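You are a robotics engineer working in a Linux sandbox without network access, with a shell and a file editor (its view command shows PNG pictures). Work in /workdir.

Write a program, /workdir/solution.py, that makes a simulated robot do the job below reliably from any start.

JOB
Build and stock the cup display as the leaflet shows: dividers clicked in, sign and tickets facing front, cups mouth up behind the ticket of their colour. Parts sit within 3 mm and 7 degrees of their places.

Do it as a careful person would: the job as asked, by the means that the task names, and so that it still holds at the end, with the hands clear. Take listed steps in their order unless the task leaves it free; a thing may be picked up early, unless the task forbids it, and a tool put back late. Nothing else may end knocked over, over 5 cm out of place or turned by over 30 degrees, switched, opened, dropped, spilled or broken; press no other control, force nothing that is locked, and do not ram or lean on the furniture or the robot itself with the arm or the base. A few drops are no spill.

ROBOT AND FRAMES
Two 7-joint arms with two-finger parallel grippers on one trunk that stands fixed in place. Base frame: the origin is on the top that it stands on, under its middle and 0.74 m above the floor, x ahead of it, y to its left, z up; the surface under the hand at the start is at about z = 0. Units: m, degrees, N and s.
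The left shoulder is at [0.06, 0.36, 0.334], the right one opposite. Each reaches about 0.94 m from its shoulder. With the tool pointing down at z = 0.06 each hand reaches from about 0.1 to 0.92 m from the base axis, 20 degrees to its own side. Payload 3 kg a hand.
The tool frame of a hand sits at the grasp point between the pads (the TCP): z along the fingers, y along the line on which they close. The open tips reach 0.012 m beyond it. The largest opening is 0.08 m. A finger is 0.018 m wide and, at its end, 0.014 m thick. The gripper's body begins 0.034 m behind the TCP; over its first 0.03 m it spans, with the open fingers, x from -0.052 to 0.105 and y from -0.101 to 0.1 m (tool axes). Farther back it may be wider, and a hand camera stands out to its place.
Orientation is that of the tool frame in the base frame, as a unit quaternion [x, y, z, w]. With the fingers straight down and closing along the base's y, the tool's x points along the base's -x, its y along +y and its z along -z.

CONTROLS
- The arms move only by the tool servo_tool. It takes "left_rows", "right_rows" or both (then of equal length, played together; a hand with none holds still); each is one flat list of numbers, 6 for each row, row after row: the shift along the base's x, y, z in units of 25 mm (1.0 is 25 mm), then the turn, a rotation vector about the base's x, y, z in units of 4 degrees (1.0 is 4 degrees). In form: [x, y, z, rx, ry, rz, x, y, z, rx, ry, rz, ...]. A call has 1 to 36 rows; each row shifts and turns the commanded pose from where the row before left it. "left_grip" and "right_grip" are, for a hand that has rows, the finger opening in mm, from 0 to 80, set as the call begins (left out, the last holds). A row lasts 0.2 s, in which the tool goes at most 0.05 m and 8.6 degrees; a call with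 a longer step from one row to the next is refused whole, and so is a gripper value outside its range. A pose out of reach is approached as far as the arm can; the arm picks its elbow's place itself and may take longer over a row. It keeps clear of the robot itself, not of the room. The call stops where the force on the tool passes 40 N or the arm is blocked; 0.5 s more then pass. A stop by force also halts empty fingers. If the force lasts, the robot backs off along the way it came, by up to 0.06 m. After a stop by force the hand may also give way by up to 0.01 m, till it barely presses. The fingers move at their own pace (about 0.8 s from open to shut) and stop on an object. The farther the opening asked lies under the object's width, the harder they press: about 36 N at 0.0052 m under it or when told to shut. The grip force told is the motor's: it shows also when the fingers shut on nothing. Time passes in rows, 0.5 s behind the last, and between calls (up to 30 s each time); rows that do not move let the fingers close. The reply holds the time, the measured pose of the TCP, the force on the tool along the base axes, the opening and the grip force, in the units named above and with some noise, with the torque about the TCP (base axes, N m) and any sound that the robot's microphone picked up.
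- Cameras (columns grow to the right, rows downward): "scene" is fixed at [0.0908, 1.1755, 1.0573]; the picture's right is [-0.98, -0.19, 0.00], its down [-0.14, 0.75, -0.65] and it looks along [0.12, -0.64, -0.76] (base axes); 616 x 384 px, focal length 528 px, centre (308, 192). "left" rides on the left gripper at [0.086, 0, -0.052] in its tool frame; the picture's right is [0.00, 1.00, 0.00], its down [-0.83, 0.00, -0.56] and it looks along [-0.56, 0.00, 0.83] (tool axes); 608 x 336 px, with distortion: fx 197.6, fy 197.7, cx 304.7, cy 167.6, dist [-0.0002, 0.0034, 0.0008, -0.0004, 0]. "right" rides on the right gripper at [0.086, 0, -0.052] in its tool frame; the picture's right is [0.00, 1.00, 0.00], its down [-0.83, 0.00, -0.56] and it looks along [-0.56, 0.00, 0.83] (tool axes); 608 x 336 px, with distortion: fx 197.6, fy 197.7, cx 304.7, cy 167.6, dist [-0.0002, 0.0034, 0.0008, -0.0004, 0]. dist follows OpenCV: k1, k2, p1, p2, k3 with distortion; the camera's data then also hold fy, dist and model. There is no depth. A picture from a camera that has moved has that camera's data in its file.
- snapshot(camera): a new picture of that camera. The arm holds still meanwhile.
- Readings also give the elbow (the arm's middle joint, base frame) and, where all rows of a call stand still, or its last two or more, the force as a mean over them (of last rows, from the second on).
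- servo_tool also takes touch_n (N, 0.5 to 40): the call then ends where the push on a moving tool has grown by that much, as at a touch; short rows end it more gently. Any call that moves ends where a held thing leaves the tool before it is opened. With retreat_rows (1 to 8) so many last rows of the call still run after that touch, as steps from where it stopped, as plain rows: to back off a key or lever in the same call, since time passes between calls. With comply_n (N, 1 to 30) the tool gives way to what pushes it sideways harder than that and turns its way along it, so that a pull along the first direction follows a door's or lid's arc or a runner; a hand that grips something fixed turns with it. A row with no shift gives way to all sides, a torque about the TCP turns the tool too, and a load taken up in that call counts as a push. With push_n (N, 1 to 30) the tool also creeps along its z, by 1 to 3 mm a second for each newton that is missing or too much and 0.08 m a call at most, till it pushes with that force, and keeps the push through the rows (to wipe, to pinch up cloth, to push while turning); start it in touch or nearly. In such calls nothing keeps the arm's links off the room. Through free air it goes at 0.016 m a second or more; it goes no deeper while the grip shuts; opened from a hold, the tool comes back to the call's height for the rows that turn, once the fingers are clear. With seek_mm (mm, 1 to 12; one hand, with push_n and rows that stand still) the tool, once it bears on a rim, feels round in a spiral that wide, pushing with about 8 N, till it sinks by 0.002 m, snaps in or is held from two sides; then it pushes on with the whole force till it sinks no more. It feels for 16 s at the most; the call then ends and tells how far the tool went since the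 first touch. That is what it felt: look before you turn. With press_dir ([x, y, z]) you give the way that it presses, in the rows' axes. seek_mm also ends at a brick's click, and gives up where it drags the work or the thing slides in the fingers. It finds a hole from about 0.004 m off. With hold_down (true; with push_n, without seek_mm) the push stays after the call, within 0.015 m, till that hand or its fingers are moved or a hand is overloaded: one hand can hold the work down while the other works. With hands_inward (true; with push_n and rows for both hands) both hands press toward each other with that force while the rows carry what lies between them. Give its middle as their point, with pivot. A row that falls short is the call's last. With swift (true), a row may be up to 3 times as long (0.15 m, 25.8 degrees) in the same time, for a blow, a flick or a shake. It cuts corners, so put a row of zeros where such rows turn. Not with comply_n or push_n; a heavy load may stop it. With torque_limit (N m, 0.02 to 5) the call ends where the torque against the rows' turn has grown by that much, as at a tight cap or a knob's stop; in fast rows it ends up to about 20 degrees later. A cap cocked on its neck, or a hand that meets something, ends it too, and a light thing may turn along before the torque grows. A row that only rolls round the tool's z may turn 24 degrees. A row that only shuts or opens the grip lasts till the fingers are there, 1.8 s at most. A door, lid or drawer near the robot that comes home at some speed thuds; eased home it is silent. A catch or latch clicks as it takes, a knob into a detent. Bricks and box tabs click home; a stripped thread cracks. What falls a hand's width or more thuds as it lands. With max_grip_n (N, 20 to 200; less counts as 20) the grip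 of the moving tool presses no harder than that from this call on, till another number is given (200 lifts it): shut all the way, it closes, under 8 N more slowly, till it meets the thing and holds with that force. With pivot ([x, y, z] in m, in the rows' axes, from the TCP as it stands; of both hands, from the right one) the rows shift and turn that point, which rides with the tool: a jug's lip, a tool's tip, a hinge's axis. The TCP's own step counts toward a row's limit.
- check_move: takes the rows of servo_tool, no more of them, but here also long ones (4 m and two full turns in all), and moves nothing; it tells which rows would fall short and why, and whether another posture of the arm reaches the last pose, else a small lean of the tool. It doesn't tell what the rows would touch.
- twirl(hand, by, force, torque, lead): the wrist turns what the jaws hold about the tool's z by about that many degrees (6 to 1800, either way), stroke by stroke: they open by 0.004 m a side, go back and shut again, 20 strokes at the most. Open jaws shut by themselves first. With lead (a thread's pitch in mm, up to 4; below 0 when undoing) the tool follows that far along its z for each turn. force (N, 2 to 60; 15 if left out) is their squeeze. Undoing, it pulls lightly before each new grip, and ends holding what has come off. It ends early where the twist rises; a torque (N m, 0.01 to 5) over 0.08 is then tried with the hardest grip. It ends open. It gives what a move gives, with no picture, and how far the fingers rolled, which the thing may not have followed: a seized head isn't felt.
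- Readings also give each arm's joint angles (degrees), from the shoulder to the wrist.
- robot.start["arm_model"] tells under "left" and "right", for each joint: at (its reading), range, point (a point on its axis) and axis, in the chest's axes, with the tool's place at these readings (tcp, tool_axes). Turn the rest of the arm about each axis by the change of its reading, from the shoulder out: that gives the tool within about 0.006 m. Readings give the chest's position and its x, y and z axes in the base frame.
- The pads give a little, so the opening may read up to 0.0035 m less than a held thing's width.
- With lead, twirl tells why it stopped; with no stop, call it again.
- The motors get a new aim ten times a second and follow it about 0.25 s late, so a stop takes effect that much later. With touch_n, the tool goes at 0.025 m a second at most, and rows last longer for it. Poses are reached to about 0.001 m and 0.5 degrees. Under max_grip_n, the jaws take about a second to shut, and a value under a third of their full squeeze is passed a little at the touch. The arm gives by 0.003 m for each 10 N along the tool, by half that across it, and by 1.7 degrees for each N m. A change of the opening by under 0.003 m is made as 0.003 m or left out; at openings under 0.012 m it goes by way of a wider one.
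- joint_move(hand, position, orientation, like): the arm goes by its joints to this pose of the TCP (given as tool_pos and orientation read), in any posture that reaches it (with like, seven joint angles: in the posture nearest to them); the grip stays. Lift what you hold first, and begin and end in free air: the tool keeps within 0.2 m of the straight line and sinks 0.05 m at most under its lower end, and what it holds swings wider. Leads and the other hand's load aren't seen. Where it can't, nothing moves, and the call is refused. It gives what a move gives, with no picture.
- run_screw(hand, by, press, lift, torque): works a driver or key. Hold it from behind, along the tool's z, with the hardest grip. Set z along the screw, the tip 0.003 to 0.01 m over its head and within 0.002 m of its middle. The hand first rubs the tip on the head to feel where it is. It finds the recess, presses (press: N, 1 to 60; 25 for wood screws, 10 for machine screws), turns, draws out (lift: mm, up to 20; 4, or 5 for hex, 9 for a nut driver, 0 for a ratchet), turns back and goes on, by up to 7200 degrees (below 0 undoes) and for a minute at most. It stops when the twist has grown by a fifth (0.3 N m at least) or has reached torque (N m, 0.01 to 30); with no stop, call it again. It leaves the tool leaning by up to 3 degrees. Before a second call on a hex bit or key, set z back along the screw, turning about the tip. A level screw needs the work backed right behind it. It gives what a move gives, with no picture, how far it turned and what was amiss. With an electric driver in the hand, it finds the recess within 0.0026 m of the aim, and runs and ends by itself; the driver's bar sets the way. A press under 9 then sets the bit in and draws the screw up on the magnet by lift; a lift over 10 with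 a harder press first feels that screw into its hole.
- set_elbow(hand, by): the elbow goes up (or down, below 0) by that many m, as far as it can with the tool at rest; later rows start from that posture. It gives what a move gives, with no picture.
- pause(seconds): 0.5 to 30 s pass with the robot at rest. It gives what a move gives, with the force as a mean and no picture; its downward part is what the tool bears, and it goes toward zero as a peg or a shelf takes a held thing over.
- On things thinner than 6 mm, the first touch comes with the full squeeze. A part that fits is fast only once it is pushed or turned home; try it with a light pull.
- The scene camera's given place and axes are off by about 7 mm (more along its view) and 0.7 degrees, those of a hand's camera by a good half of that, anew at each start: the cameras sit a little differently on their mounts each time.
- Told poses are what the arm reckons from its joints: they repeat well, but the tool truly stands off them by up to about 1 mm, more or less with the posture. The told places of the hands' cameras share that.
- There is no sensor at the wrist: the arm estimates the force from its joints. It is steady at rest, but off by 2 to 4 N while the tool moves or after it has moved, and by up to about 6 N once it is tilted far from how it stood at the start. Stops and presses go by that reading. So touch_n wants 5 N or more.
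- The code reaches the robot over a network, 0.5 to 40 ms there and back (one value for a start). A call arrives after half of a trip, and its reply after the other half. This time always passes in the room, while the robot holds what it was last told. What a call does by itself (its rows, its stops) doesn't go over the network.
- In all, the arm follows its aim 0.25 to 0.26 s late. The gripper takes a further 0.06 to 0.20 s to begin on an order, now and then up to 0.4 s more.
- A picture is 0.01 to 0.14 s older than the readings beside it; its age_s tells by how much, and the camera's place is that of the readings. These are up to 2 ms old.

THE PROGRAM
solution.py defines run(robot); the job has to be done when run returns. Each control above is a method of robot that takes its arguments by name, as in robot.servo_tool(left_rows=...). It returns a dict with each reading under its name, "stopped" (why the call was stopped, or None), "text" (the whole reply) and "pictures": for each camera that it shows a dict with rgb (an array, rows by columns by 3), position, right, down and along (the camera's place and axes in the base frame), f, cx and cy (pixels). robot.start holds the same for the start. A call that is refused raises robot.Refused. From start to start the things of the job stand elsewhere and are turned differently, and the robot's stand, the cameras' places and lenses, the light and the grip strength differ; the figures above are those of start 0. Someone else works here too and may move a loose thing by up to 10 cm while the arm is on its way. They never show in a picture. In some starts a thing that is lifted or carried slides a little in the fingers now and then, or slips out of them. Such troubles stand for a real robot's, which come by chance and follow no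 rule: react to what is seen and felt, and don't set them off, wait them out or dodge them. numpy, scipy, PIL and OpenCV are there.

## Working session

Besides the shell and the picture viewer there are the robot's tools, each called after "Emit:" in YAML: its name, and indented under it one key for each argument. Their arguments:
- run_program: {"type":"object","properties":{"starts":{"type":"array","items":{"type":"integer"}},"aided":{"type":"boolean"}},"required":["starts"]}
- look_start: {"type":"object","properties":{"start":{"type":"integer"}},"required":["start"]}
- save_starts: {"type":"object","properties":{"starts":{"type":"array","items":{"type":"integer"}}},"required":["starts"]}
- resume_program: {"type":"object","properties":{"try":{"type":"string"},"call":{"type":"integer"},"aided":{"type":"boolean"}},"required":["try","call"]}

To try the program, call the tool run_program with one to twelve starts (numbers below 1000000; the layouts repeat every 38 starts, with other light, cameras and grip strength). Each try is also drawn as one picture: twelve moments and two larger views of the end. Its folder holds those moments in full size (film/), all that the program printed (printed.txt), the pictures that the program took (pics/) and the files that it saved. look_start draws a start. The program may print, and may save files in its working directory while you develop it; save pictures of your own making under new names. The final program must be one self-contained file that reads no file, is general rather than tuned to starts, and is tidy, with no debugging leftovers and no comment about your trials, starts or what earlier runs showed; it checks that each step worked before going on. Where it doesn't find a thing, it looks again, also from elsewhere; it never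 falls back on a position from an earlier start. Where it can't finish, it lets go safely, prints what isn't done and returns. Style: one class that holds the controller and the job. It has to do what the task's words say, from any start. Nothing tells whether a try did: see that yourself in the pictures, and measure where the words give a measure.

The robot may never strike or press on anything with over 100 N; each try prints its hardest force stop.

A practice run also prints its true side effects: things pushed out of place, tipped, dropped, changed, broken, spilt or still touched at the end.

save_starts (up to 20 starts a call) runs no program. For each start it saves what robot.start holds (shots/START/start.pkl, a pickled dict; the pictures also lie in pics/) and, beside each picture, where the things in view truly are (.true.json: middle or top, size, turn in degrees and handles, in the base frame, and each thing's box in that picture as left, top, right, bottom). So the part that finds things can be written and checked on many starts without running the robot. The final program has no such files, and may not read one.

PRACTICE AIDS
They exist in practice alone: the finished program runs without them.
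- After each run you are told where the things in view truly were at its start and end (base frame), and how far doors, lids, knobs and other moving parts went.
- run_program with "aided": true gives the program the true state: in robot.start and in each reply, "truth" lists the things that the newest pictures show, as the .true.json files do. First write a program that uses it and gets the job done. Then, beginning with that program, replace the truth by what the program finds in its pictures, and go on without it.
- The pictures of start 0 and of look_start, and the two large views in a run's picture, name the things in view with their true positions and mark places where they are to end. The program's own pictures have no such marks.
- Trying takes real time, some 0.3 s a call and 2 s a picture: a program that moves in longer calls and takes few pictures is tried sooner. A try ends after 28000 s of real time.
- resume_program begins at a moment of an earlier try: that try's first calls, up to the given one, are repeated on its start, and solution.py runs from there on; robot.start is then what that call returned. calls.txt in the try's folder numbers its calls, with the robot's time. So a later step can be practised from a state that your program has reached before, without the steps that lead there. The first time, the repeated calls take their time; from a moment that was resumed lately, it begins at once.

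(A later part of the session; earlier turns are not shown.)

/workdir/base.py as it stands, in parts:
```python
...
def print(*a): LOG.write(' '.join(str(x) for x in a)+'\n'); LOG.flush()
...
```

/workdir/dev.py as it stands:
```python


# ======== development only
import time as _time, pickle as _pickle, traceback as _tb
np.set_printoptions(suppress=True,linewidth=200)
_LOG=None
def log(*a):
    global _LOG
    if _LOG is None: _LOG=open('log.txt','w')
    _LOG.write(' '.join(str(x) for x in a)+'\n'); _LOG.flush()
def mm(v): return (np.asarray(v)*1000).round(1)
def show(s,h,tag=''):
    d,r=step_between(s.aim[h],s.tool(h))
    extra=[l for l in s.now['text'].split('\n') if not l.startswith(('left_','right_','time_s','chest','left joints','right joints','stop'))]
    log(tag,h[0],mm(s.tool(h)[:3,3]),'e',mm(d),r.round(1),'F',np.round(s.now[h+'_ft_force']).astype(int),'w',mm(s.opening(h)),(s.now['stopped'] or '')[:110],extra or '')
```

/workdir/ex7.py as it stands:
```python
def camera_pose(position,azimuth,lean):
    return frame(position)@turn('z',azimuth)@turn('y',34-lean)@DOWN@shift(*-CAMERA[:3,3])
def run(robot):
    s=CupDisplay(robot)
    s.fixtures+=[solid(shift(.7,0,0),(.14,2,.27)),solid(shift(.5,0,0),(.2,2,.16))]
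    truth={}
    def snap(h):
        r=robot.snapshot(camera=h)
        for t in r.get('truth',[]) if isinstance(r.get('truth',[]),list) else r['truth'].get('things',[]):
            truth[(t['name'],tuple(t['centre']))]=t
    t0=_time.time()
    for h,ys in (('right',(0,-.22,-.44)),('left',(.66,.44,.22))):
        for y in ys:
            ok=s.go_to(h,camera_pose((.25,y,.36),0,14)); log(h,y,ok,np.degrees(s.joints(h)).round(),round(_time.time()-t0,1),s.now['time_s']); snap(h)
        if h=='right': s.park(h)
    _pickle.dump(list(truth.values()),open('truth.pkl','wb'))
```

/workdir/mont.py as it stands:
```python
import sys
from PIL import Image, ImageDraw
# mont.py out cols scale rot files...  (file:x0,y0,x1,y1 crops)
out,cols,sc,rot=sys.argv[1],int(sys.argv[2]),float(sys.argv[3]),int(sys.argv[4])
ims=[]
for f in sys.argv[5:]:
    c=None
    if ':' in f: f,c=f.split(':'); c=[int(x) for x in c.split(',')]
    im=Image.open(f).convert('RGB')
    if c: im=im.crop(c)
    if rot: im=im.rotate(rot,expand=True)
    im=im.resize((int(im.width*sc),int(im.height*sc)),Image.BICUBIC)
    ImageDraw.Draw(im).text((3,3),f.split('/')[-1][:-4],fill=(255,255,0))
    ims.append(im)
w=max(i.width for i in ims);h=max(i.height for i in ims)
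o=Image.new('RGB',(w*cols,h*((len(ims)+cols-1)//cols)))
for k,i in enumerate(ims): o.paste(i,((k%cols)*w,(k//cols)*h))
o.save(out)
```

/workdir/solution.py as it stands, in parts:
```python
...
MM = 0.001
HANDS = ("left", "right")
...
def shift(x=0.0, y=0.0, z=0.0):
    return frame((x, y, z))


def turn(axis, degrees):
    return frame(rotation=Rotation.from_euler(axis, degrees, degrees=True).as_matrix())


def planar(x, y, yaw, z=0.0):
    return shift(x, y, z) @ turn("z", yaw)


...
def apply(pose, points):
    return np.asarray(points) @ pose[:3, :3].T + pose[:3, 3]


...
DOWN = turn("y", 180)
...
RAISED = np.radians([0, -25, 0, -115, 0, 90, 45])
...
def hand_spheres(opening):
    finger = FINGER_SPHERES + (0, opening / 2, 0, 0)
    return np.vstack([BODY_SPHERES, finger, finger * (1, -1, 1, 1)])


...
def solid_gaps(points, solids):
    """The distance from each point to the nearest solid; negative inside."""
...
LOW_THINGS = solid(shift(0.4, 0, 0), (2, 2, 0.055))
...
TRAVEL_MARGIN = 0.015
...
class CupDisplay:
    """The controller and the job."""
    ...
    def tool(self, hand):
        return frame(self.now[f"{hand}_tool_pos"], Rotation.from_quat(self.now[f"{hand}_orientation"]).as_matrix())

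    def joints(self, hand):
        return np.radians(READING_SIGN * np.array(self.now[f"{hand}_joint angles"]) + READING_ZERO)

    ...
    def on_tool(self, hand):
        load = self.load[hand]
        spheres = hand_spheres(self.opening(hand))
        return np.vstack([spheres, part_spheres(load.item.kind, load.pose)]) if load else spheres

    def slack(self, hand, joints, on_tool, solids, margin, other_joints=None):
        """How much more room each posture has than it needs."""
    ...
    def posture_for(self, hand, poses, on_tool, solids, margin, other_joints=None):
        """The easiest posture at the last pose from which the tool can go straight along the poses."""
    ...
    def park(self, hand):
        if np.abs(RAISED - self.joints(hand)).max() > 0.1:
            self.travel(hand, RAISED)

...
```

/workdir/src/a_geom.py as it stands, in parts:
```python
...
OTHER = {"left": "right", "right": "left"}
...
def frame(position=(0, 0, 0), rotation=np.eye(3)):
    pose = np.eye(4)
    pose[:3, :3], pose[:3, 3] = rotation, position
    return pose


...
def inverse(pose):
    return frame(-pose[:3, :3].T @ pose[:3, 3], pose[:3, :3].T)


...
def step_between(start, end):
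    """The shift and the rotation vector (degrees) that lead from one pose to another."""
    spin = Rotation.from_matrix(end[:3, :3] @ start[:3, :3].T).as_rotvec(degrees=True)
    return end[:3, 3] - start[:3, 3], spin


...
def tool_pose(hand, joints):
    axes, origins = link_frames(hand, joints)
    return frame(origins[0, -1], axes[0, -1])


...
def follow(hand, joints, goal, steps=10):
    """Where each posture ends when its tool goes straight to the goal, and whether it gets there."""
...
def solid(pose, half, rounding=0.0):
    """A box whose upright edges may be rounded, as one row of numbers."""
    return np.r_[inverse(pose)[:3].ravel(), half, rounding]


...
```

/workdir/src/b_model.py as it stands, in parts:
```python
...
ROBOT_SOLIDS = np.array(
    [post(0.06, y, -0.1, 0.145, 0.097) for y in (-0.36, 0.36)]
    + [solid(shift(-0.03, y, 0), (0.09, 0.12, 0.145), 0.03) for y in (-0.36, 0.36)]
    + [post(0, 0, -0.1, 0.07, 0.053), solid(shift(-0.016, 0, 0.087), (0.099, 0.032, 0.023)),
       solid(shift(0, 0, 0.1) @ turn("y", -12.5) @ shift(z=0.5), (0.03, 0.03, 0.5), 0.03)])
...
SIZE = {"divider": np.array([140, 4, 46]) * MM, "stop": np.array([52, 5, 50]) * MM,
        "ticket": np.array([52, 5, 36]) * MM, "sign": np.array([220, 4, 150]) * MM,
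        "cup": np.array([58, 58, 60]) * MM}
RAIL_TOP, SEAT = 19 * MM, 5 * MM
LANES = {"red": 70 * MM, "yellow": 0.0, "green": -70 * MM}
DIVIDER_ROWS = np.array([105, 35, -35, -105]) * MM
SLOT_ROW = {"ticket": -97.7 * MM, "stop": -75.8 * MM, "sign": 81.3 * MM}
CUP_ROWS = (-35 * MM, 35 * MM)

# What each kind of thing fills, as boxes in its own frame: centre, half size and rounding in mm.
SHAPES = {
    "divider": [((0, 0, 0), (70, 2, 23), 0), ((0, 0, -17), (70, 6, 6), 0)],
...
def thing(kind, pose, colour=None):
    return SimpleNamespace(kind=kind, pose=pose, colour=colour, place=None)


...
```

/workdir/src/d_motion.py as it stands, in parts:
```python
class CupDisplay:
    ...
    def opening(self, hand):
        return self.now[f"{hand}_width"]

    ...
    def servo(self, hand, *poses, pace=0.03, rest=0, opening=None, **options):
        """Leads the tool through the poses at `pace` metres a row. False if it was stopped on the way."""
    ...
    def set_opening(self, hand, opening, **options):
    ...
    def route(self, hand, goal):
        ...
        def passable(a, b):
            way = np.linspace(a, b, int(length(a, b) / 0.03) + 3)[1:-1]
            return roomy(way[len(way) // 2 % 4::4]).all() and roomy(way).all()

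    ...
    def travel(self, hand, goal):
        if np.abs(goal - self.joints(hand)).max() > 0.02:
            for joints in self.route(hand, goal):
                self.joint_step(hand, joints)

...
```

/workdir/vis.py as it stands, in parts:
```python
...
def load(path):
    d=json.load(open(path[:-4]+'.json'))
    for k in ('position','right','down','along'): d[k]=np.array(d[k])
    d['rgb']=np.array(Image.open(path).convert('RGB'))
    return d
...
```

```bash
cd /workdir; sed -i 's/return roomy(way\[len(way) \/\/ 2 % 4::4\]).all() and roomy(way).all()/return bool(roomy(way[len(way) \/\/ 2 % 4::4]).all() and roomy(way).all())/' src/d_motion.py
cat > mock.py <<'E'
import pickle, numpy as np
from scipy.spatial.transform import Rotation
class Mock:
    class Refused(Exception): pass
    def __init__(s,S,start):
        s.S=S; s.start=pickle.load(open(f'/workdir/shots/{start}/start.pkl','rb')); s.st=dict(s.start); s.calls=0; s.jm=0
        s.q={h:np.radians(S.READING_SIGN*np.array(s.st[h+'_joint angles'])+S.READING_ZERO) for h in S.HANDS}
    def out(s,stopped=None):
        S=s.S; s.st=dict(s.st); s.calls+=1
        for h in S.HANDS:
            T=S.tool_pose(h,s.q[h]); s.st[h+'_tool_pos']=T[:3,3]; s.st[h+'_orientation']=Rotation.from_matrix(T[:3,:3]).as_quat()
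            s.st[h+'_joint angles']=(np.degrees(s.q[h])-S.READING_ZERO)*S.READING_SIGN
        s.st['stopped']=stopped; s.st['text']=''; return s.st
    def joint_move(s,hand,position,orientation,like):
        s.jm+=1; s.q[hand]=np.radians(s.S.READING_SIGN*np.array(like)+s.S.READING_ZERO); return s.out()
    def servo_tool(s,**k):
        S=s.S
        for h in S.HANDS:
            if h+'_grip' in k: s.st[h+'_width']=k[h+'_grip']/1000
            for r in np.reshape(k.get(h+'_rows',[]),(-1,6)):
                T=S.tool_pose(h,s.q[h]); T[:3,3]+=r[:3]*.025; T[:3,:3]=Rotation.from_rotvec(r[3:]*4,degrees=True).as_matrix()@T[:3,:3]
                s.q[h]=S.follow(h,s.q[h],T,1)[0][0]
        return s.out()
    def snapshot(s,camera): return s.out()
E
cat src/a_geom.py src/b_model.py src/d_motion.py dev.py ex7.py > solution.py; cd tmp; python3 -c "
import sys;sys.path.insert(0,'..')
import solution as S,mock,time
for k in (6,0,13):
  m=mock.Mock(S,k);t=time.time();S.run(m);print(m.calls,time.time()-t)
"; cat log.txt
```

```text
13 0.1089937686920166
13 0.04915261268615723
13 0.0894918441772461
right 0 False [ -25.  -28.   -0. -144.   -0.  116.   20.] 0.0 0.0
right -0.22 True [  17.  -32.    7. -155.   11.  104.   63.] 0.0 0.0
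right -0.44 True [  -6.  -36.   -8. -158.   -9.  102.   37.] 0.0 0.0
left 0.66 True [ -44.  -15.    0. -141.  -15.  111.    8.] 0.1 0.0
left 0.44 True [ -16.  -36.    2. -158.   -4.  102.   32.] 0.1 0.0
left 0.22 True [  17.  -32.    7. -155.   11.  104.   63.] 0.1 0.0
right 0 True [  49.   -8.    1. -134.   16.  112.   86.] 0.0 0.0
right -0.22 True [  28.  -32.   -4. -155.    6.  105.   67.] 0.0 0.0
right -0.44 True [  -6.  -36.   -8. -158.   -9.  102.   37.] 0.0 0.0
left 0.66 True [ -44.  -15.    0. -141.  -15.  111.    8.] 0.0 0.0
left 0.44 True [ -16.  -36.    2. -158.   -4.  102.   32.] 0.0 0.0
left 0.22 True [  17.  -32.    7. -155.   11.  104.   63.] 0.0 0.0
right 0 False [  -7.  -10.    0. -134.    0.  124.   38.] 0.0 0.0
right -0.22 True [  17.  -32.    7. -155.   11.  104.   63.] 0.0 0.0
right -0.44 True [  -6.  -36.   -8. -158.   -9.  102.   37.] 0.0 0.0
left 0.66 True [ -44.  -15.    0. -141.  -15.  111.    8.] 0.1 0.0
left 0.44 True [ -16.  -36.    2. -158.   -4.  102.   32.] 0.1 0.0
left 0.22 True [  17.  -32.    7. -155.   11.  104.   63.] 0.1 0.0
```

```bash
cd /workdir; sed -i "s/    t0=_time.time()/    t0=_time.time(); s.park('left')/" ex7.py; cat src/a_geom.py src/b_model.py src/d_motion.py dev.py ex7.py > solution.py
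```

```text
(no output)
```

Emit:
run_program:
  starts: [6]
  aided: true

```text
start 6: the program ran to its end; ended at 15 s after 14 calls; force stops 0; side effects: none; picture: runs/012_start6/film.png
truly, at the start (base frame, m): front stop middle [0.232, -0.264, 0.03], turned -92.0 degrees; red price ticket middle [0.182, -0.331, 0.023], turned -92.0 degrees; small red cup middle [0.35, -0.34, 0.03], turned -90.0 degrees; small red cup middle [0.445, -0.442, 0.03], turned -120.0 degrees; front stop middle [0.23, -0.332, 0.03], turned -92.0 degrees; yellow price ticket middle [0.179, -0.399, 0.023], turned -92.0 degrees; small yellow cup middle [0.335, -0.477, 0.03], turned -81.0 degrees; small yellow cup middle [0.462, -0.24, 0.03], turned -69.0 degrees; front stop middle [0.227, -0.4, 0.03], turned -92.0 degrees; green price ticket middle [0.184, -0.263, 0.023], turned -92.0 degrees; small green cup middle [0.327, -0.249, 0.03], turned -41.0 degrees; small green cup middle [0.445, -0.332, 0.03], turned -64.0 degrees; header sign middle [0.462, 0.217, 0.08], turned -101.0 degrees; lane divider middle [0.284, 0.085, 0.023], turned -92.0 degrees; lane divider middle [0.307, 0.152, 0.004], turned 97.0 degrees; lane divider middle [0.301, 0.214, 0.023], turned -96.0 degrees
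truly, at the end (base frame, m): front stop middle [0.232, -0.264, 0.03], turned -92.0 degrees; red price ticket middle [0.182, -0.331, 0.023], turned -92.0 degrees; small red cup middle [0.35, -0.34, 0.03], turned -90.0 degrees; small red cup middle [0.445, -0.442, 0.03], turned -120.0 degrees; front stop middle [0.23, -0.332, 0.03], turned -92.0 degrees; yellow price ticket middle [0.179, -0.399, 0.023], turned -92.0 degrees; small yellow cup middle [0.335, -0.477, 0.03], turned -81.0 degrees; small yellow cup middle [0.462, -0.24, 0.03], turned -69.0 degrees; front stop middle [0.227, -0.4, 0.03], turned -92.0 degrees; green price ticket middle [0.184, -0.263, 0.023], turned -92.0 degrees; small green cup middle [0.327, -0.249, 0.03], turned -41.0 degrees; small green cup middle [0.445, -0.332, 0.03], turned -64.0 degrees; header sign middle [0.462, 0.217, 0.08], turned -101.0 degrees; lane divider middle [0.284, 0.085, 0.023], turned -92.0 degrees; lane divider middle [0.307, 0.152, 0.004], turned 97.0 degrees; lane divider middle [0.301, 0.214, 0.023], turned -96.0 degrees
```

```bash
cd /workdir; d=$(ls -d runs/*|tail -1); cat $d/log.txt; ls $d $d/pics | tr '\n' ' '; python3 -c "
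import pickle
for t in sorted(pickle.load(open('$d/truth.pkl','rb')),key=lambda t:t['name']): print(t['name'],t['centre'],t['size'],t['yaw'],t['tilt'])"; python3 mont.py tmp/a.png 2 1.2 180 $(ls $d/pics/*.png | grep -v 000_)
```

```text
right 0 True [  47.   -8.    2. -134.   16.  112.   86.] 4.2 4.9
right -0.22 True [  28.  -32.   -4. -155.    7.  105.   67.] 6.5 6.5
right -0.44 True [  -6.  -36.   -7. -158.   -9.  102.   37.] 9.2 8.3
left 0.66 True [ -42.  -15.   -2. -141.  -15.  111.    8.] 13.5 12.1
left 0.44 True [ -16.  -36.    2. -158.   -4.  102.   32.] 15.9 13.6
left 0.22 True [  17.  -32.    7. -155.   11.  104.   62.] 18.4 15.3
runs/012_start6: calls.txt film film.png log.txt pics printed.txt solution.py truth.pkl  runs/012_start6/pics: 000_left.json 000_left.png 000_right.json 000_right.png 000_scene.json 000_scene.png 003_right.json 003_right.png 006_right.json 006_right.png 008_right.json 008_right.png 012_left.json 012_left.png 014_left.json 014_left.png 016_left.json 016_left.png front stop [0.232, -0.264, 0.03] [0.052, 0.005, 0.05] -92.0 0
front stop [0.23, -0.332, 0.03] [0.052, 0.005, 0.05] -92.0 0
front stop [0.227, -0.4, 0.03] [0.052, 0.005, 0.05] -92.0 0
green price ticket [0.184, -0.263, 0.023] [0.052, 0.005, 0.036] -92.0 0
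header sign [0.462, 0.217, 0.08] [0.22, 0.004, 0.15] -101.0 2
lane divider [0.284, 0.085, 0.023] [0.012, 0.14, 0.046] -92.0 0
lane divider [0.307, 0.152, 0.004] [0.012, 0.14, 0.046] 97.0 96
lane divider [0.301, 0.214, 0.023] [0.012, 0.14, 0.046] -96.0 0
red price ticket [0.182, -0.331, 0.023] [0.052, 0.005, 0.036] -92.0 0
small green cup [0.327, -0.249, 0.03] [0.058, 0.058, 0.06] -41.0 0
small green cup [0.445, -0.332, 0.03] [0.058, 0.058, 0.06] -64.0 0
small red cup [0.35, -0.34, 0.03] [0.058, 0.058, 0.06] -90.0 0
small red cup [0.445, -0.442, 0.03] [0.058, 0.058, 0.06] -120.0 0
small yellow cup [0.335, -0.477, 0.03] [0.058, 0.058, 0.06] -81.0 0
small yellow cup [0.462, -0.24, 0.03] [0.058, 0.058, 0.06] -69.0 0
yellow price ticket [0.179, -0.399, 0.023] [0.052, 0.005, 0.036] -92.0 0
```

View /workdir/tmp/a.png

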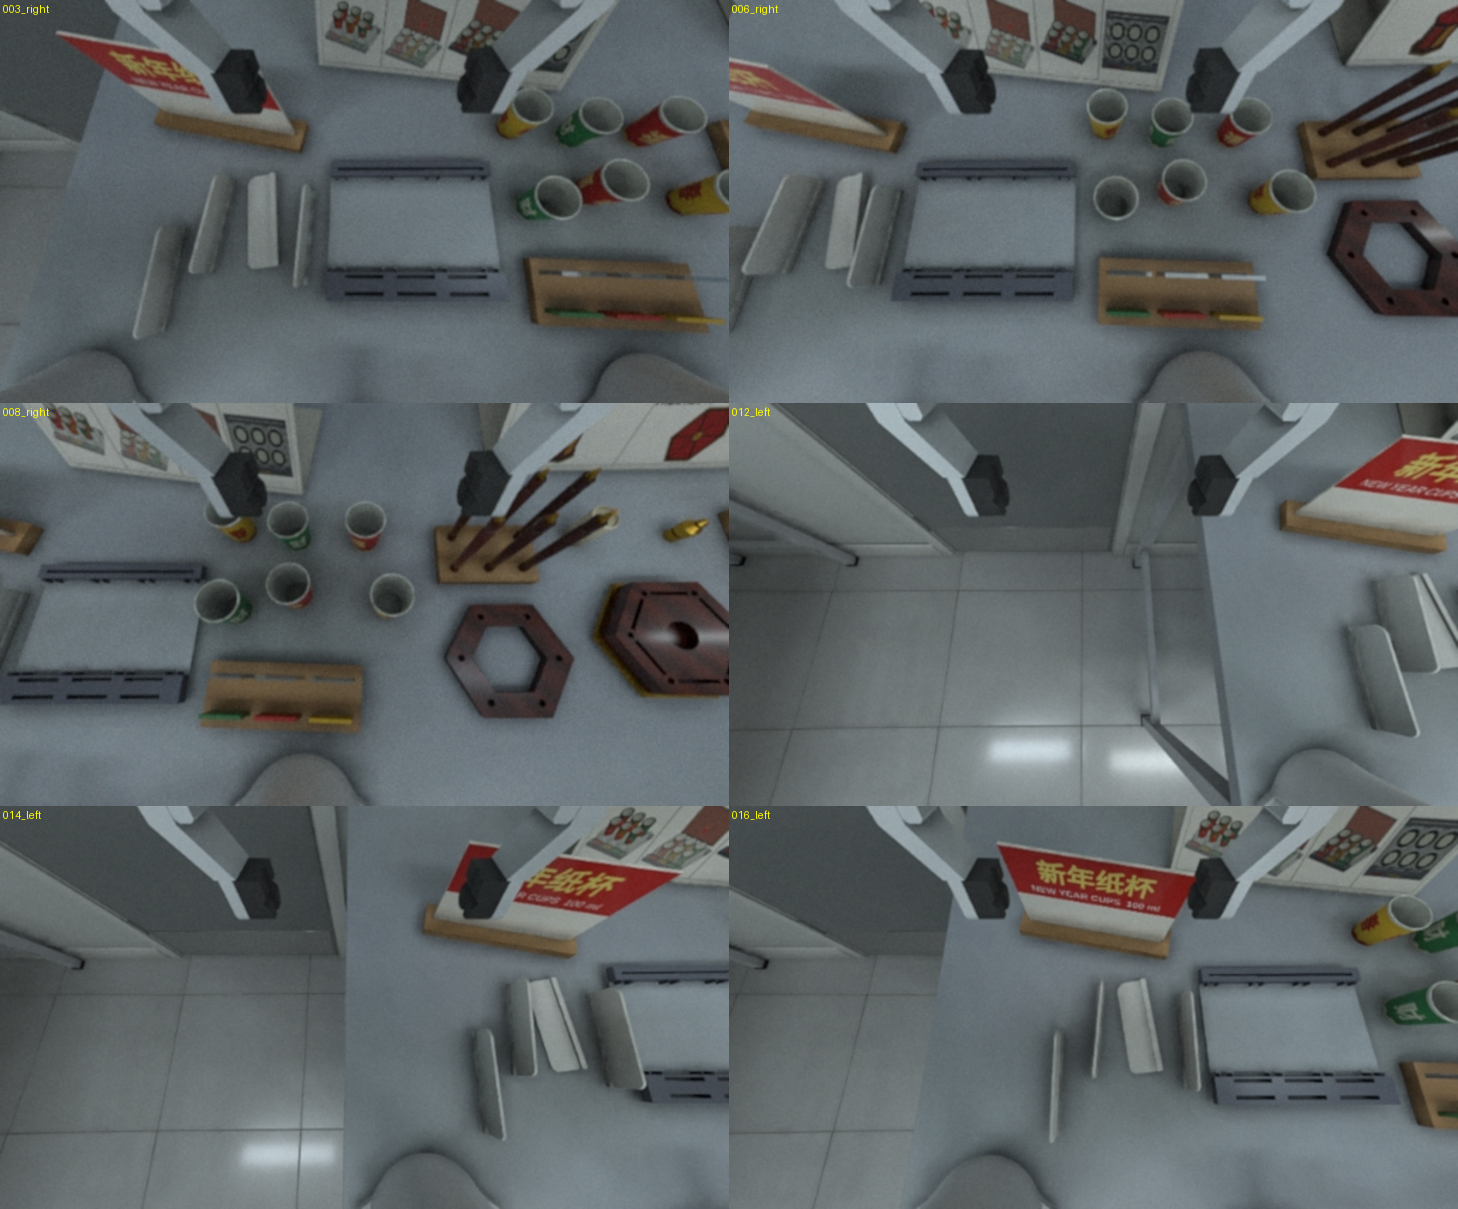

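```bash
cd /workdir/src; cat > c_grasp.py <<'E'

# ---------------------------------------------------------------- grasps

def grasp(pose, width, opening, release, cost):
    """A tool pose in the part's frame, with the openings before and after the hold."""
    return SimpleNamespace(pose=pose, width=width, opening=opening, release=release, cost=cost)


def grasps_from_above(kind):
    length, thickness, height = SIZE[kind]
    found = []
    if kind == "cup":
        for lean, heading in itertools.product((0, 15, -15, 30, -30), range(0, 360, 15)):
            pose = turn("z", heading) @ shift(z=height / 2 + abs(lean) / 15 * MM) @ turn("y", lean) @ DOWN
            found.append(grasp(pose, length, length + 12 * MM, length + 6 * MM, abs(lean) / 30))
        return found
    depths = {"divider": (9, 2), "stop": (7,), "ticket": (5,), "sign": (20,)}[kind]
    offsets = {"divider": (0, 15, -15), "sign": (0,)}.get(kind, (0, 10, -10))
    for lean, offset, depth, spare, flip in itertools.product(
            (0, 12, -12, 24, -24, 36, -36), offsets, depths, (16, 9), (0, 180)):
        pose = shift(offset * MM, 0, height / 2 - depth * MM) @ turn("y", lean) @ turn("z", flip) @ DOWN
        cost = abs(lean) / 40 + abs(offset) / 15 + 0.8 * (depth < depths[0]) + 0.5 * (spare < 16)
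        found.append(grasp(pose, thickness, thickness + spare * MM, 13 * MM, cost))
    if kind in ("stop", "ticket"):
        for lean, offset, flip in itertools.product((0, 10, -10, 20, -20, 30, -30), (0, 4, -4), (90, -90)):
            pose = shift(0, offset * MM, height / 2 - 1 * MM) @ turn("x", lean) @ turn("z", flip) @ DOWN
            cost = 0.4 + abs(lean) / 40 + abs(offset) / 8
            found.append(grasp(pose, length, length + 12 * MM, length + 5 * MM, cost))
    return found


def alike(kind, pose):
    """The poses in which a part looks the same."""
    turns = {"cup": range(0, 360, 15), "divider": (0, 180), "stop": (0, 180)}.get(kind, (0,))
    return [pose @ turn("z", angle) for angle in turns]

E
cat > e_handle.py <<'E'

    # ------------------------------------------------------------ choosing a grasp

    def approach(self, hand, tool, opening, solids, lift):
        """The posture above a tool pose from which the open hand can go straight down to it."""
        spheres = hand_spheres(opening)
        centres = np.array([apply(shift(z=up) @ tool, spheres[:, :3]) for up in (0, 0.008, 0.02)])
        gaps = np.minimum(solid_gaps(centres, solids) - MM, solid_gaps(centres, ROBOT_SOLIDS)) - spheres[:, 3]
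        if gaps.min() < 0:
            return None
        poses = [shift(z=share * lift) @ tool for share in (0, 0.5, 1)]
        found = self.posture_for(hand, poses, spheres, solids, MM, RAISED)
        if found:
            found.cost += np.exp(-gaps.min() / (2 * MM))
        return found

    def plan_transfer(self, item, goal, hands=HANDS):
        """The cheapest grasp with which one hand can take the part and leave it at the goal."""
        solids, known, best = self.solids(without=[item]), {}, None

        def approach(hand, tool, opening):
            key = (hand, (tool.round(4) + 0.0).tobytes(), opening)
            if key not in known:
                known[key] = self.approach(hand, tool, opening, solids, LIFT)
            return known[key]

        for hold, hand in itertools.product(sorted(grasps_from_above(item.kind), key=lambda g: g.cost), hands):
            if best and hold.cost + 0.3 > best.cost:
                break
            take = approach(hand, item.pose @ hold.pose, hold.opening)
            for end in alike(item.kind, goal) if take else ():
                leave = approach(hand, shift(z=LET_GO_HEIGHT[item.kind]) @ end @ hold.pose, hold.release)
                if leave and (not best or hold.cost + take.cost + leave.cost < best.cost):
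                    best = SimpleNamespace(item=item, hand=hand, hold=hold, end=end, take=take.joints,
                                           leave=leave.joints, cost=hold.cost + take.cost + leave.cost)
        return best
E
cat >> b_model.py <<'E'
E
python3 - <<'E'
import re
s=open('b_model.py').read()
s=s.replace('''CUP_ROWS = (-35 * MM, 35 * MM)
''','''CUP_ROWS = (-35 * MM, 35 * MM)
LIFT = 0.08
LET_GO_HEIGHT = {"divider": 0.0, "stop": 6 * MM, "ticket": 6 * MM, "sign": 0.0, "cup": 0.0}
''')
open('b_model.py','w').write(s)
E
cat >> ../dev.py <<'E'
def truth_things(T):
    out=[]
    for t in T:
        n=t['name'];c=t['centre'];col=next((k for k in LANES if k in n),None)
        if 'divider' in n:
            P=planar(c[0],c[1],t['yaw']+90,c[2])
            if t['tilt']>45: P=planar(c[0],c[1],t['yaw']+90,c[2])@turn('x',96)
            out.append(thing('divider',P))
        elif 'front stop' in n: out.append(thing('stop',planar(c[0],c[1],t['yaw']+180,c[2])))
        elif 'price ticket' in n: out.append(thing('ticket',planar(c[0],c[1],t['yaw']+180,c[2]),col))
        elif n=='header sign': out.append(thing('sign',planar(c[0],c[1],t['yaw']+180,c[2])))
        elif n.startswith('small') and n.endswith('cup'): out.append(thing('cup',planar(c[0],c[1],0,c[2]),col))
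    return out
def goals(tray):
    return dict(divider=[tray@planar(.0005,y,0,SEAT+.023) for y in DIVIDER_ROWS],
      stop=[tray@planar(SLOT_ROW['stop'],y,90,SEAT+.025) for y in LANES.values()],
      ticket=[tray@planar(SLOT_ROW['ticket'],y,90,SEAT+.018) for y in LANES.values()],
      cup=[tray@planar(x,y,0,SEAT+.03) for y in LANES.values() for x in CUP_ROWS],
      sign=[tray@planar(SLOT_ROW['sign'],0,90,SEAT+.075)])
def desc(p):
    if not p: return None
    z=p.hold.pose[:3,2]
    return f"{p.hand[0]} {'edge' if .03<p.hold.width<.055 else 'face'} lean{np.degrees(np.arccos(-z[2])):.0f} at{mm(p.hold.pose[:3,3]).astype(int).tolist()} op{p.hold.opening*1000:.0f} c{p.cost:.1f}".replace(', ',',')
E
cd ..; cat > build.sh <<'E'
#!/bin/bash
# build.sh [extra files] -> solution.py
cd /workdir; cat src/[a-y]_*.py "$@" > solution.py
E
chmod +x build.sh; cat > plantest.py <<'E'
import sys,json,time; sys.path.insert(0,'/workdir')
from solution import *
import solution as S, mock
def load_truth(k):
    T={}
    for c in ['scene','left','right']:
        for t in json.load(open(f'/workdir/shots/{k}/pics/000_{c}.true.json'))['things']: T[(t['name'],tuple(t['centre']))]=t
    return list(T.values())
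def tray_y(k,things):
    c=sorted((t for t in things if t.kind=='cup' and t.colour=='green'),key=lambda t:t.pose[0,3])[0]
    return .33+round((c.pose[1,3]-.148)/.05)*.05
for k in map(int,sys.argv[1:]):
    m=mock.Mock(S,k); s=CupDisplay(m); s.things=truth_things(load_truth(k)); y=tray_y(k,s.things)
    tray=planar(.3,y,0); s.things.append(thing('tray',tray)); G=goals(tray); s.park('left'); s.park('right'); t0=time.time()
    print('== start',k,'tray',round(y,2))
    for kind in ('divider','stop','ticket','cup','sign'):
        todo=list(enumerate(G[kind])); out=[]
        while todo:
            best=None
            for i,g in todo:
                col=list(LANES)[i//(2 if kind=='cup' else 1)] if kind in('cup','ticket') else None
                for it in s.things:
                    if it.kind==kind and it.place is None and it.colour==col and it.pose[2,2]>.9:
                        p=s.plan_transfer(it,g)
                        if p and (not best or p.cost<best[0].cost): best=(p,i)
                if best: break
            if not best:
                left=[t for t in s.things if t.kind==kind and t.place is None and t.pose[2,2]>.9]
                if not left: break
                if kind in('stop','ticket') and not any(hasattr(t,'re') for t in left):
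                    it=left[0] if len(left)<3 else sorted(left,key=lambda t:t.pose[1,3])[1]
                    p=s.plan_transfer(it,planar(.25,y+.22,0,SIZE[kind][2]/2)) or s.plan_transfer(it,planar(.25,y-.22,0,SIZE[kind][2]/2+.06))
                    out.append('REGRASP '+str(desc(p))); it.re=1; it.pose=planar(.45,y,90,SIZE[kind][2]/2); continue
                out.append(f'FAIL {[i for i,_ in todo]}'); break
            p,i=best; p.item.pose=p.end; p.item.place=i; todo=[t for t in todo if t[0]!=i]; out.append(f'{i}:'+desc(p))
        print(kind,'; '.join(out))
    print('t',round(time.time()-t0,1))
E
./build.sh dev.py; cd tmp; python3 ../plantest.py 0 8 4 32
```

```text
== start 0 tray 0.33
divider 0:l face lean24 at[0,0,14] op20 c2.2; 1:l face lean36 at[0,0,14] op20 c2.2; 2:l face lean36 at[0,0,14] op20 c2.3
stop 2:r face lean0 at[0,0,18] op21 c1.1; REGRASP l face lean24 at[0,0,18] op21 c2.3; 0:r edge lean20 at[0,-4,24] op64 c3.9; FAIL [1]
ticket REGRASP l face lean12 at[0,0,13] op21 c3.7; 1:r edge lean20 at[0,4,17] op64 c3.3; 2:r edge lean20 at[0,-4,17] op64 c3.7; FAIL [0]
cup 0:r face lean15 at[0,0,31] op70 c2.3; 1:r face lean15 at[0,0,31] op70 c2.4; 2:r face lean0 at[0,0,30] op70 c1.2; 3:r face lean0 at[0,0,30] op70 c1.8; 4:r face lean15 at[0,0,31] op70 c1.8; 5:r face lean0 at[0,0,30] op70 c1.6
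sign 0:l face lean0 at[0,0,55] op20 c2.0
t 120.7
== start 8 tray 0.43
divider 0:l face lean12 at[0,0,14] op20 c2.0; 1:l face lean24 at[0,0,14] op20 c2.5; 2:l face lean36 at[0,0,14] op20 c2.4
stop 0:l face lean0 at[0,0,18] op21 c3.7; 2:r edge lean10 at[0,4,24] op64 c3.7; REGRASP l edge lean30 at[0,0,24] op64 c2.3; FAIL [1]
ticket REGRASP l face lean0 at[0,0,13] op21 c3.0; 0:l edge lean10 at[0,0,17] op64 c3.3; 2:r edge lean30 at[0,0,17] op64 c2.4; REGRASP l face lean0 at[0,0,13] op21 c2.8; FAIL [1]
cup 0:l face lean30 at[0,0,32] op70 c2.6; 1:l face lean30 at[0,0,32] op70 c2.3; 2:r face lean15 at[0,0,31] op70 c1.8; 3:l face lean30 at[0,0,32] op70 c2.3; 4:r face lean15 at[0,0,31] op70 c2.3; 5:r face lean0 at[0,0,30] op70 c1.8
sign 0:l face lean0 at[0,0,55] op20 c1.6
t 99.4
== start 4 tray -0.02
divider 0:r face lean0 at[0,0,14] op20 c1.3; 1:r face lean0 at[0,0,14] op13 c2.4; 2:r face lean0 at[0,0,14] op20 c1.0
stop 0:l face lean0 at[0,0,18] op21 c1.3; 1:l face lean12 at[0,0,18] op21 c1.6; REGRASP l edge lean30 at[0,0,24] op64 c2.9; 2:l face lean0 at[0,0,18] op21 c0.7
ticket REGRASP None; 0:r edge lean0 at[0,0,17] op64 c1.4; 2:l edge lean0 at[0,0,17] op64 c1.6; REGRASP l edge lean20 at[0,0,17] op64 c3.0; 1:l edge lean20 at[0,4,17] op64 c4.2
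cup 0:r face lean0 at[0,0,30] op70 c1.7; 1:l face lean0 at[0,0,30] op70 c1.8; 2:l face lean0 at[0,0,30] op70 c1.9; 3:r face lean30 at[0,0,32] op70 c2.2; 4:l face lean0 at[0,0,30] op70 c1.8; 5:l face lean0 at[0,0,30] op70 c1.7
sign 0:r face lean0 at[0,0,55] op20 c0.7
t 68.8
== start 32 tray 0.23
divider 0:l face lean36 at[0,0,14] op20 c2.3; 1:l face lean36 at[0,0,14] op13 c3.4; 2:l face lean12 at[0,0,14] op20 c3.3
stop 0:r face lean24 at[10,0,18] op21 c2.9; 2:r edge lean10 at[0,4,24] op64 c3.0
ticket 1:r face lean0 at[0,0,13] op21 c3.4; REGRASP None; 0:r edge lean20 at[0,-4,17] op64 c3.9; 2:r edge lean20 at[0,-4,17] op64 c3.9
cup 0:r face lean0 at[0,0,30] op70 c1.9; 1:r face lean0 at[0,0,30] op70 c1.8; 2:r face lean0 at[0,0,30] op70 c0.7; 3:r face lean0 at[0,0,30] op70 c2.2; 4:r face lean0 at[0,0,30] op70 c1.8; 5:r face lean0 at[0,0,30] op70 c1.6
sign 0:l face lean0 at[0,0,55] op20 c1.4
t 67.8
```

```bash
cd /workdir; cat >> dev.py <<'E'
def setup(robot,y):
    s=CupDisplay(robot); T=robot.start['truth']; T=T['things'] if isinstance(T,dict) else T
    s.things=truth_things(T); tray=planar(.3,y,0); s.things.append(thing('tray',tray))
    s.fixtures+=[solid(shift(.72,y,0),(.14,.3,.27))]
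    return s,tray,goals(tray)
def take(s,p,**kw):
    h=p.hand; s.park(OTHER[h]); s.set_opening(h,p.hold.opening); s.travel(h,p.take); T=p.item.pose@p.hold.pose
    s.servo(h,shift(z=.03)@T); s.servo(h,T,touch_n=12,pace=.006); show(s,h,'down')
    s.set_opening(h,0,**kw); show(s,h,'shut'); s.load[h]=SimpleNamespace(item=p.item,pose=inverse(p.hold.pose))
    s.servo(h,shift(z=.02)@T,pace=.005); s.servo(h,shift(z=LIFT)@T); show(s,h,'up')
def poser(p,side=1):
    L,_,H=SIZE[p.item.kind]; c=np.array([side*L/2,0,-H/2])
    def posed(dx,dy,sink,pitch,lean=0):
        return p.end@frame(c)@shift(side*dx*MM,dy*MM,RAIL_TOP-SEAT-sink*MM)@turn('y',side*pitch)@turn('x',lean)@frame(-c)@p.hold.pose
    return posed
def where(s,p,tag,side=1):
    L,_,H=SIZE[p.item.kind]; c=np.array([side*L/2,0,-H/2]);h=p.hand
    P=inverse(p.end)@s.tool(h)@inverse(p.hold.pose); d=(apply(P,c)-c)*1000
    e,r=step_between(s.aim[h],s.tool(h)); e=p.end[:3,:3].T@e
    extra=[l for l in s.now['text'].split('\n') if not l.startswith(('left_','right_','time_s','chest','left joints','right joints','stop'))]
    log(tag,'dx %.1f dy %.1f sink %.1f'%(side*d[0],d[1],14-d[2]),'rot',Rotation.from_matrix(P[:3,:3]).as_rotvec(degrees=True).round(1),'e',mm(e),'F',(p.end[:3,:3].T@s.now[h+'_ft_force']).round().astype(int),'w',mm(s.opening(h)),(s.now['stopped'] or '')[25:90],extra or '')
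def leave(s,p):
    h=p.hand; s.set_opening(h,p.hold.release); s.load[h]=None; p.item.pose=p.end; p.item.place=1
    s.servo(h,shift(z=.03)@s.aim[h],pace=.01); s.servo(h,shift(z=.05)@s.aim[h]); s.robot.snapshot(camera=h)
E
cat > ex8.py <<'E'
def run(robot):
    s,tray,G=setup(robot,.13); s.park('left'); s.park('right')
    for k,it in enumerate([t for t in s.things if t.kind=='divider']):
        p=s.plan_transfer(it,G['divider'][k]); log(desc(p)); h=p.hand
        take(s,p); s.travel(h,p.leave); posed=poser(p); pitch=2.5
        s.servo(h,posed(-3,0,-5,pitch),rest=1); where(s,p,'above')
        s.servo(h,posed(-3,0,4,pitch),touch_n=5,pace=.002); where(s,p,'sunk')
        s.servo(h,posed(3,0,4,pitch),touch_n=5,pace=.001); where(s,p,'wall')
        dx=(apply(inverse(p.end)@s.tool(h)@inverse(p.hold.pose),[.07,0,-.023])[0]-.07)*1000
        s.servo(h,posed(dx-.5,0,4,0),pace=.002); where(s,p,'level')
        for z in (7,10,12,14,16,18,20,22):
            s.servo(h,posed(dx-.8,0,z,0),pace=.002,rest=1); where(s,p,z)
        s.servo(h,posed(dx-.8,0,14,0),pace=.002); where(s,p,'back')
        s.servo(h,posed(dx-.8,0,11,0),pace=.002,rest=1); where(s,p,'pull')
        s.servo(h,posed(dx-.8,0,14,0),pace=.002); leave(s,p)
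E
./build.sh dev.py ex8.py
```

```text
(no output)
```

Emit:
run_program:
  starts: [5]
  aided: true

```text
start 5: the program crashed; ended at 92 s after 70 calls; force stops 0; side effects: cups divider is still touched; picture: runs/013_start5/film.png
truly, at the start (base frame, m): front stop middle [0.194, -0.091, 0.03], turned -94.0 degrees; red price ticket middle [0.142, -0.156, 0.023], turned -94.0 degrees; small red cup middle [0.35, -0.14, 0.03], turned -90.0 degrees; small red cup middle [0.441, -0.258, 0.03], turned -81.0 degrees; front stop middle [0.19, -0.159, 0.03], turned -94.0 degrees; yellow price ticket middle [0.138, -0.224, 0.023], turned -94.0 degrees; small yellow cup middle [0.345, -0.269, 0.03], turned -48.0 degrees; small yellow cup middle [0.457, -0.015, 0.03], turned 94.0 degrees; front stop middle [0.186, -0.227, 0.03], turned -94.0 degrees; green price ticket middle [0.146, -0.088, 0.023], turned -94.0 degrees; small green cup middle [0.35, -0.052, 0.03], turned -40.0 degrees; small green cup middle [0.524, -0.126, 0.03], turned -95.0 degrees; header sign middle [0.406, 0.435, 0.08], turned -91.0 degrees; lane divider middle [0.291, 0.3, 0.023], turned -79.0 degrees; lane divider middle [0.271, 0.359, 0.023], turned -98.0 degrees; lane divider middle [0.253, 0.406, 0.023], turned -82.0 degrees
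truly, at the end (base frame, m): front stop middle [0.194, -0.091, 0.03], turned -94.0 degrees; red price ticket middle [0.142, -0.156, 0.023], turned -94.0 degrees; small red cup middle [0.35, -0.14, 0.03], turned -90.0 degrees; small red cup middle [0.441, -0.258, 0.03], turned -81.0 degrees; front stop middle [0.19, -0.159, 0.03], turned -94.0 degrees; yellow price ticket middle [0.138, -0.224, 0.023], turned -94.0 degrees; small yellow cup middle [0.345, -0.269, 0.03], turned -48.0 degrees; small yellow cup middle [0.457, -0.015, 0.03], turned 94.0 degrees; front stop middle [0.186, -0.227, 0.03], turned -94.0 degrees; green price ticket middle [0.146, -0.088, 0.023], turned -94.0 degrees; small green cup middle [0.35, -0.052, 0.03], turned -40.0 degrees; small green cup middle [0.524, -0.126, 0.03], turned -95.0 degrees; header sign middle [0.406, 0.435, 0.08], turned -91.0 degrees; lane divider middle [0.302, 0.235, 0.029], turned -90.0 degrees; lane divider middle [0.302, 0.165, 0.029], turned -90.0 degrees; header holder middle [0.408, 0.435, 0.009], turned -91.0 degrees
Traceback (most recent call last):
  File "solution.py", line 637, in run
    take(s,p); s.travel(h,p.leave); posed=poser(p); pitch=2.5
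               ~~~~~~~~^^^^^^^^^^^
  File "solution.py", line 522, in travel
    for joints in self.route(hand, goal):
                  ~~~~~~~~~~^^^^^^^^^^^^
  File "solution.py", line 496, in route
    raise Setback(f"no free way for the {hand} arm")
<run_path>.Setback: no free way for the left arm
```

```bash
cd /workdir; d=$(ls -d runs/*|tail -1); cut -c1-220 $d/log.txt; ls $d/pics/*.png | xargs -n1 basename | tr '\n' ' '
```

```text
r face lean0 at[0,0,14] op20 c0.9
down r [291.3 299.3  37.5] e [ 0.3 -0.7  0.5] [-0.1  0.1  0. ] F [3 0 2] w 20.1  
shut r [291.1 300.4  37.2] e [0.1 0.4 0.2] [-0.1  0.1  0. ] F [ 2 -1  1] w 3.4  
up r [290.9 299.2 116.8] e [-0.1 -0.8 -0.2] [-0.1  0.2  0. ] F [ 2  0 -1] w 3.4  
above dx -3.3 dy -0.6 sink -5.1 rot [0.2 2.5 0.1] e [-0.3 -0.9  0.1] F [ 0 -2  0] w 3.4  
sunk dx -3.2 dy -0.1 sink 3.9 rot [0.2 2.5 0.1] e [-0.2 -0.4  0.1] F [1 0 2] w 3.4  
wall dx 2.5 dy 0.1 sink 4.0 rot [0.2 2.6 0.1] e [-0.4 -0.2  0.2] F [-2 -1  0] w 3.4  
level dx 2.3 dy 0.2 sink 3.9 rot [-0.2  0.3 -0. ] e [0.5 0.3 0.5] F [2 2 1] w 3.4  
7 dx 2.3 dy 0.2 sink 6.6 rot [-0.2  0.3 -0. ] e [0.8 0.3 0.8] F [2 2 0] w 3.4  
10 dx 2.1 dy 0.1 sink 10.0 rot [-0.2  0.3 -0. ] e [0.6 0.2 0.4] F [1 1 0] w 3.4  
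12 dx 2.4 dy 0.1 sink 12.0 rot [-0.2  0.3 -0. ] e [0.9 0.2 0.4] F [0 0 3] w 3.4  
14 dx 2.4 dy 0.3 sink 12.0 rot [-0.2  0.3 -0. ] e [0.9 0.4 2.4] F [0 0 6] w 3.4  
16 dx 2.5 dy 0.2 sink 12.1 rot [-0.1  0.3 -0. ] e [1.  0.3 4.3] F [0 0 9] w 3.4  
18 dx 2.5 dy 0.5 sink 11.9 rot [0.1 0.1 0. ] e [0.9 0.4 6.2] F [ 0 -2 13] w 3.4  
20 dx 2.2 dy 0.1 sink 13.2 rot [0.1 0.2 0. ] e [0.6 0.  7.1] F [-2 -7 17] w 3.4  ['heard: snap']
22 dx 2.2 dy 0.1 sink 13.2 rot [0.1 0.2 0. ] e [0.6 0.  9.1] F [-3 -9 21] w 3.4  
back dx 2.2 dy -0.1 sink 13.2 rot [0.  0.2 0. ] e [ 0.6 -0.1  1.1] F [1 0 4] w 3.4  
pull dx 2.2 dy -0.2 sink 13.0 rot [-0.1  0.1 -0. ] e [ 0.6 -0.1 -1.9] F [ 2  3 -4] w 3.4  
r face lean12 at[0,0,14] op20 c0.7
down r [270.9 358.5  37.2] e [-0.1 -0.5  0.2] [ 0.1 -0.1 -0.1] F [ 1  0 -1] w 20.5  
shut r [270.8 358.4  37.1] e [-0.2 -0.6  0.1] [ 0.1 -0.1  0. ] F [1 0 0] w 3.4  
up r [271.3 358.3 116.6] e [ 0.3 -0.7 -0.4] [-0. -0.  0.] F [ 1  1 -3] w 3.4  
above dx -3.2 dy -0.2 sink -5.0 rot [-0.1  2.4 -0.2] e [-0.3  0.2 -0.1] F [2 0 0] w 3.4  
sunk dx -2.8 dy 0.1 sink 3.4 rot [-0.   2.4 -0.1] e [0.1 0.2 0.5] F [ 2  1 -1] w 3.4  
wall dx 1.5 dy -0.3 sink 4.4 rot [-0.2  2.8 -0.1] e [-1.3  0.  -0. ] F [-3  1  0] w 3.4  
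level dx 1.5 dy -0.1 sink 4.0 rot [-0.1  0.1 -0.1] e [0.5 0.1 0.1] F [-1  2  2] w 3.4  
7 dx 1.6 dy -0.0 sink 7.1 rot [-0.1  0.  -0.1] e [0.9 0.2 0. ] F [0 1 2] w 3.4  
10 dx 1.0 dy -0.2 sink 10.1 rot [-0.1  0.  -0.1] e [0.3 0.  0. ] F [1 2 1] w 3.4  
12 dx 1.1 dy -0.1 sink 11.8 rot [-0.1  0.  -0.1] e [0.4 0.1 0.3] F [1 1 1] w 3.4  
14 dx 1.3 dy 0.3 sink 11.9 rot [-0.1  0.   0. ] e [0.6 0.4 2.2] F [1 0 6] w 3.4  
16 dx 1.4 dy 0.2 sink 12.0 rot [-0.2  0.  -0.1] e [0.7 0.5 4.1] F [-1 -2 10] w 3.4  
18 dx 1.5 dy 0.3 sink 12.1 rot [-0.1  0.  -0.1] e [0.8 0.5 6. ] F [-1 -2 14] w 3.4  
20 dx 1.3 dy -0.1 sink 12.6 rot [ 0.  -0.2  0. ] e [ 0.5 -0.1  7.2] F [-2 -7 18] w 3.4  ['heard: snap']
22 dx 1.4 dy -0.1 sink 12.6 rot [ 0.  -0.2  0. ] e [ 0.6 -0.1  9.2] F [ -3 -10  23] w 3.4  
back dx 1.4 dy -0.2 sink 12.6 rot [-0.1 -0.2  0. ] e [ 0.6 -0.1  1.2] F [ 2 -1  4] w 3.4  
pull dx 1.3 dy -0.3 sink 12.6 rot [-0.1 -0.2  0. ] e [ 0.5 -0.2 -1.8] F [ 3  2 -5] w 3.4  
l face lean24 at[0,0,14] op20 c3.3
down l [253.  405.7  37.3] e [ 0.  -0.3  0.3] [ 0.2 -0.  -0.1] F [-1  3  0] w 19.4  
shut l [253.  405.7  37.2] e [ 0.  -0.3  0.2] [ 0.2 -0.  -0.1] F [-1  3  0] w 3.4  
up l [253.2 406.  116.7] e [ 0.2  0.  -0.3] [ 0.1 -0.  -0. ] F [ 1  4 -2] w 3.4  
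000_left.png 000_right.png 000_scene.png 037_right.png 071_right.png 
```

```bash
cd /workdir
cd tmp; cat > t1.py <<'E'
import sys,json; sys.path.insert(0,'/workdir')
import solution as S, mock
from solution import *
m=mock.Mock(S,5); m.start['truth']=json.load(open('/workdir/shots/5/pics/000_scene.true.json'))['things']
old=CupDisplay.route
def route(s,h,g):
    try: return old(s,h,g)
    except Setback:
        print(np.degrees(s.joints(h)).round(),np.degrees(g).round(),s.slack(h,np.array([s.joints(h),g]),s.on_tool(h),s.solids()+[LOW_THINGS],TRAVEL_MARGIN))
        raise
CupDisplay.route=route
S.run(m)
E
python3 t1.py 2>&1 | tail -12
```

```text
  File "/workdir/solution.py", line 637, in run
    take(s,p); s.travel(h,p.leave); posed=poser(p); pitch=2.5
               ~~~~~~~~^^^^^^^^^^^
  File "/workdir/solution.py", line 522, in travel
    for joints in self.route(hand, goal):
                  ~~~~~~~~~~^^^^^^^^^^^^
  File "/workdir/tmp/t1.py", line 7, in route
    try: return old(s,h,g)
                ~~~^^^^^^^
  File "/workdir/solution.py", line 496, in route
    raise Setback(f"no free way for the {hand} arm")
solution.Setback: no free way for the left arm
```

```bash
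cd /workdir/tmp; python3 t1.py 2>/dev/null | tail -3; tail -3 log.txt
```

```text
[ 109.   53.  -99. -171.   55.  109.    1.] [  36.    2.    6. -151.   22.  133.   70.] [0.008 0.013]
down l [253. 406.  37.] e [-0. -0.  0.] [ 0. -0. -0.] F [0 0 0] w 20.0  ['']
shut l [253. 406.  37.] e [-0. -0.  0.] [ 0. -0. -0.] F [0 0 0] w 0.0  ['']
up l [253. 406. 117.] e [-0. -0.  0.] [ 0. -0. -0.] F [0 0 0] w 0.0  ['']
```

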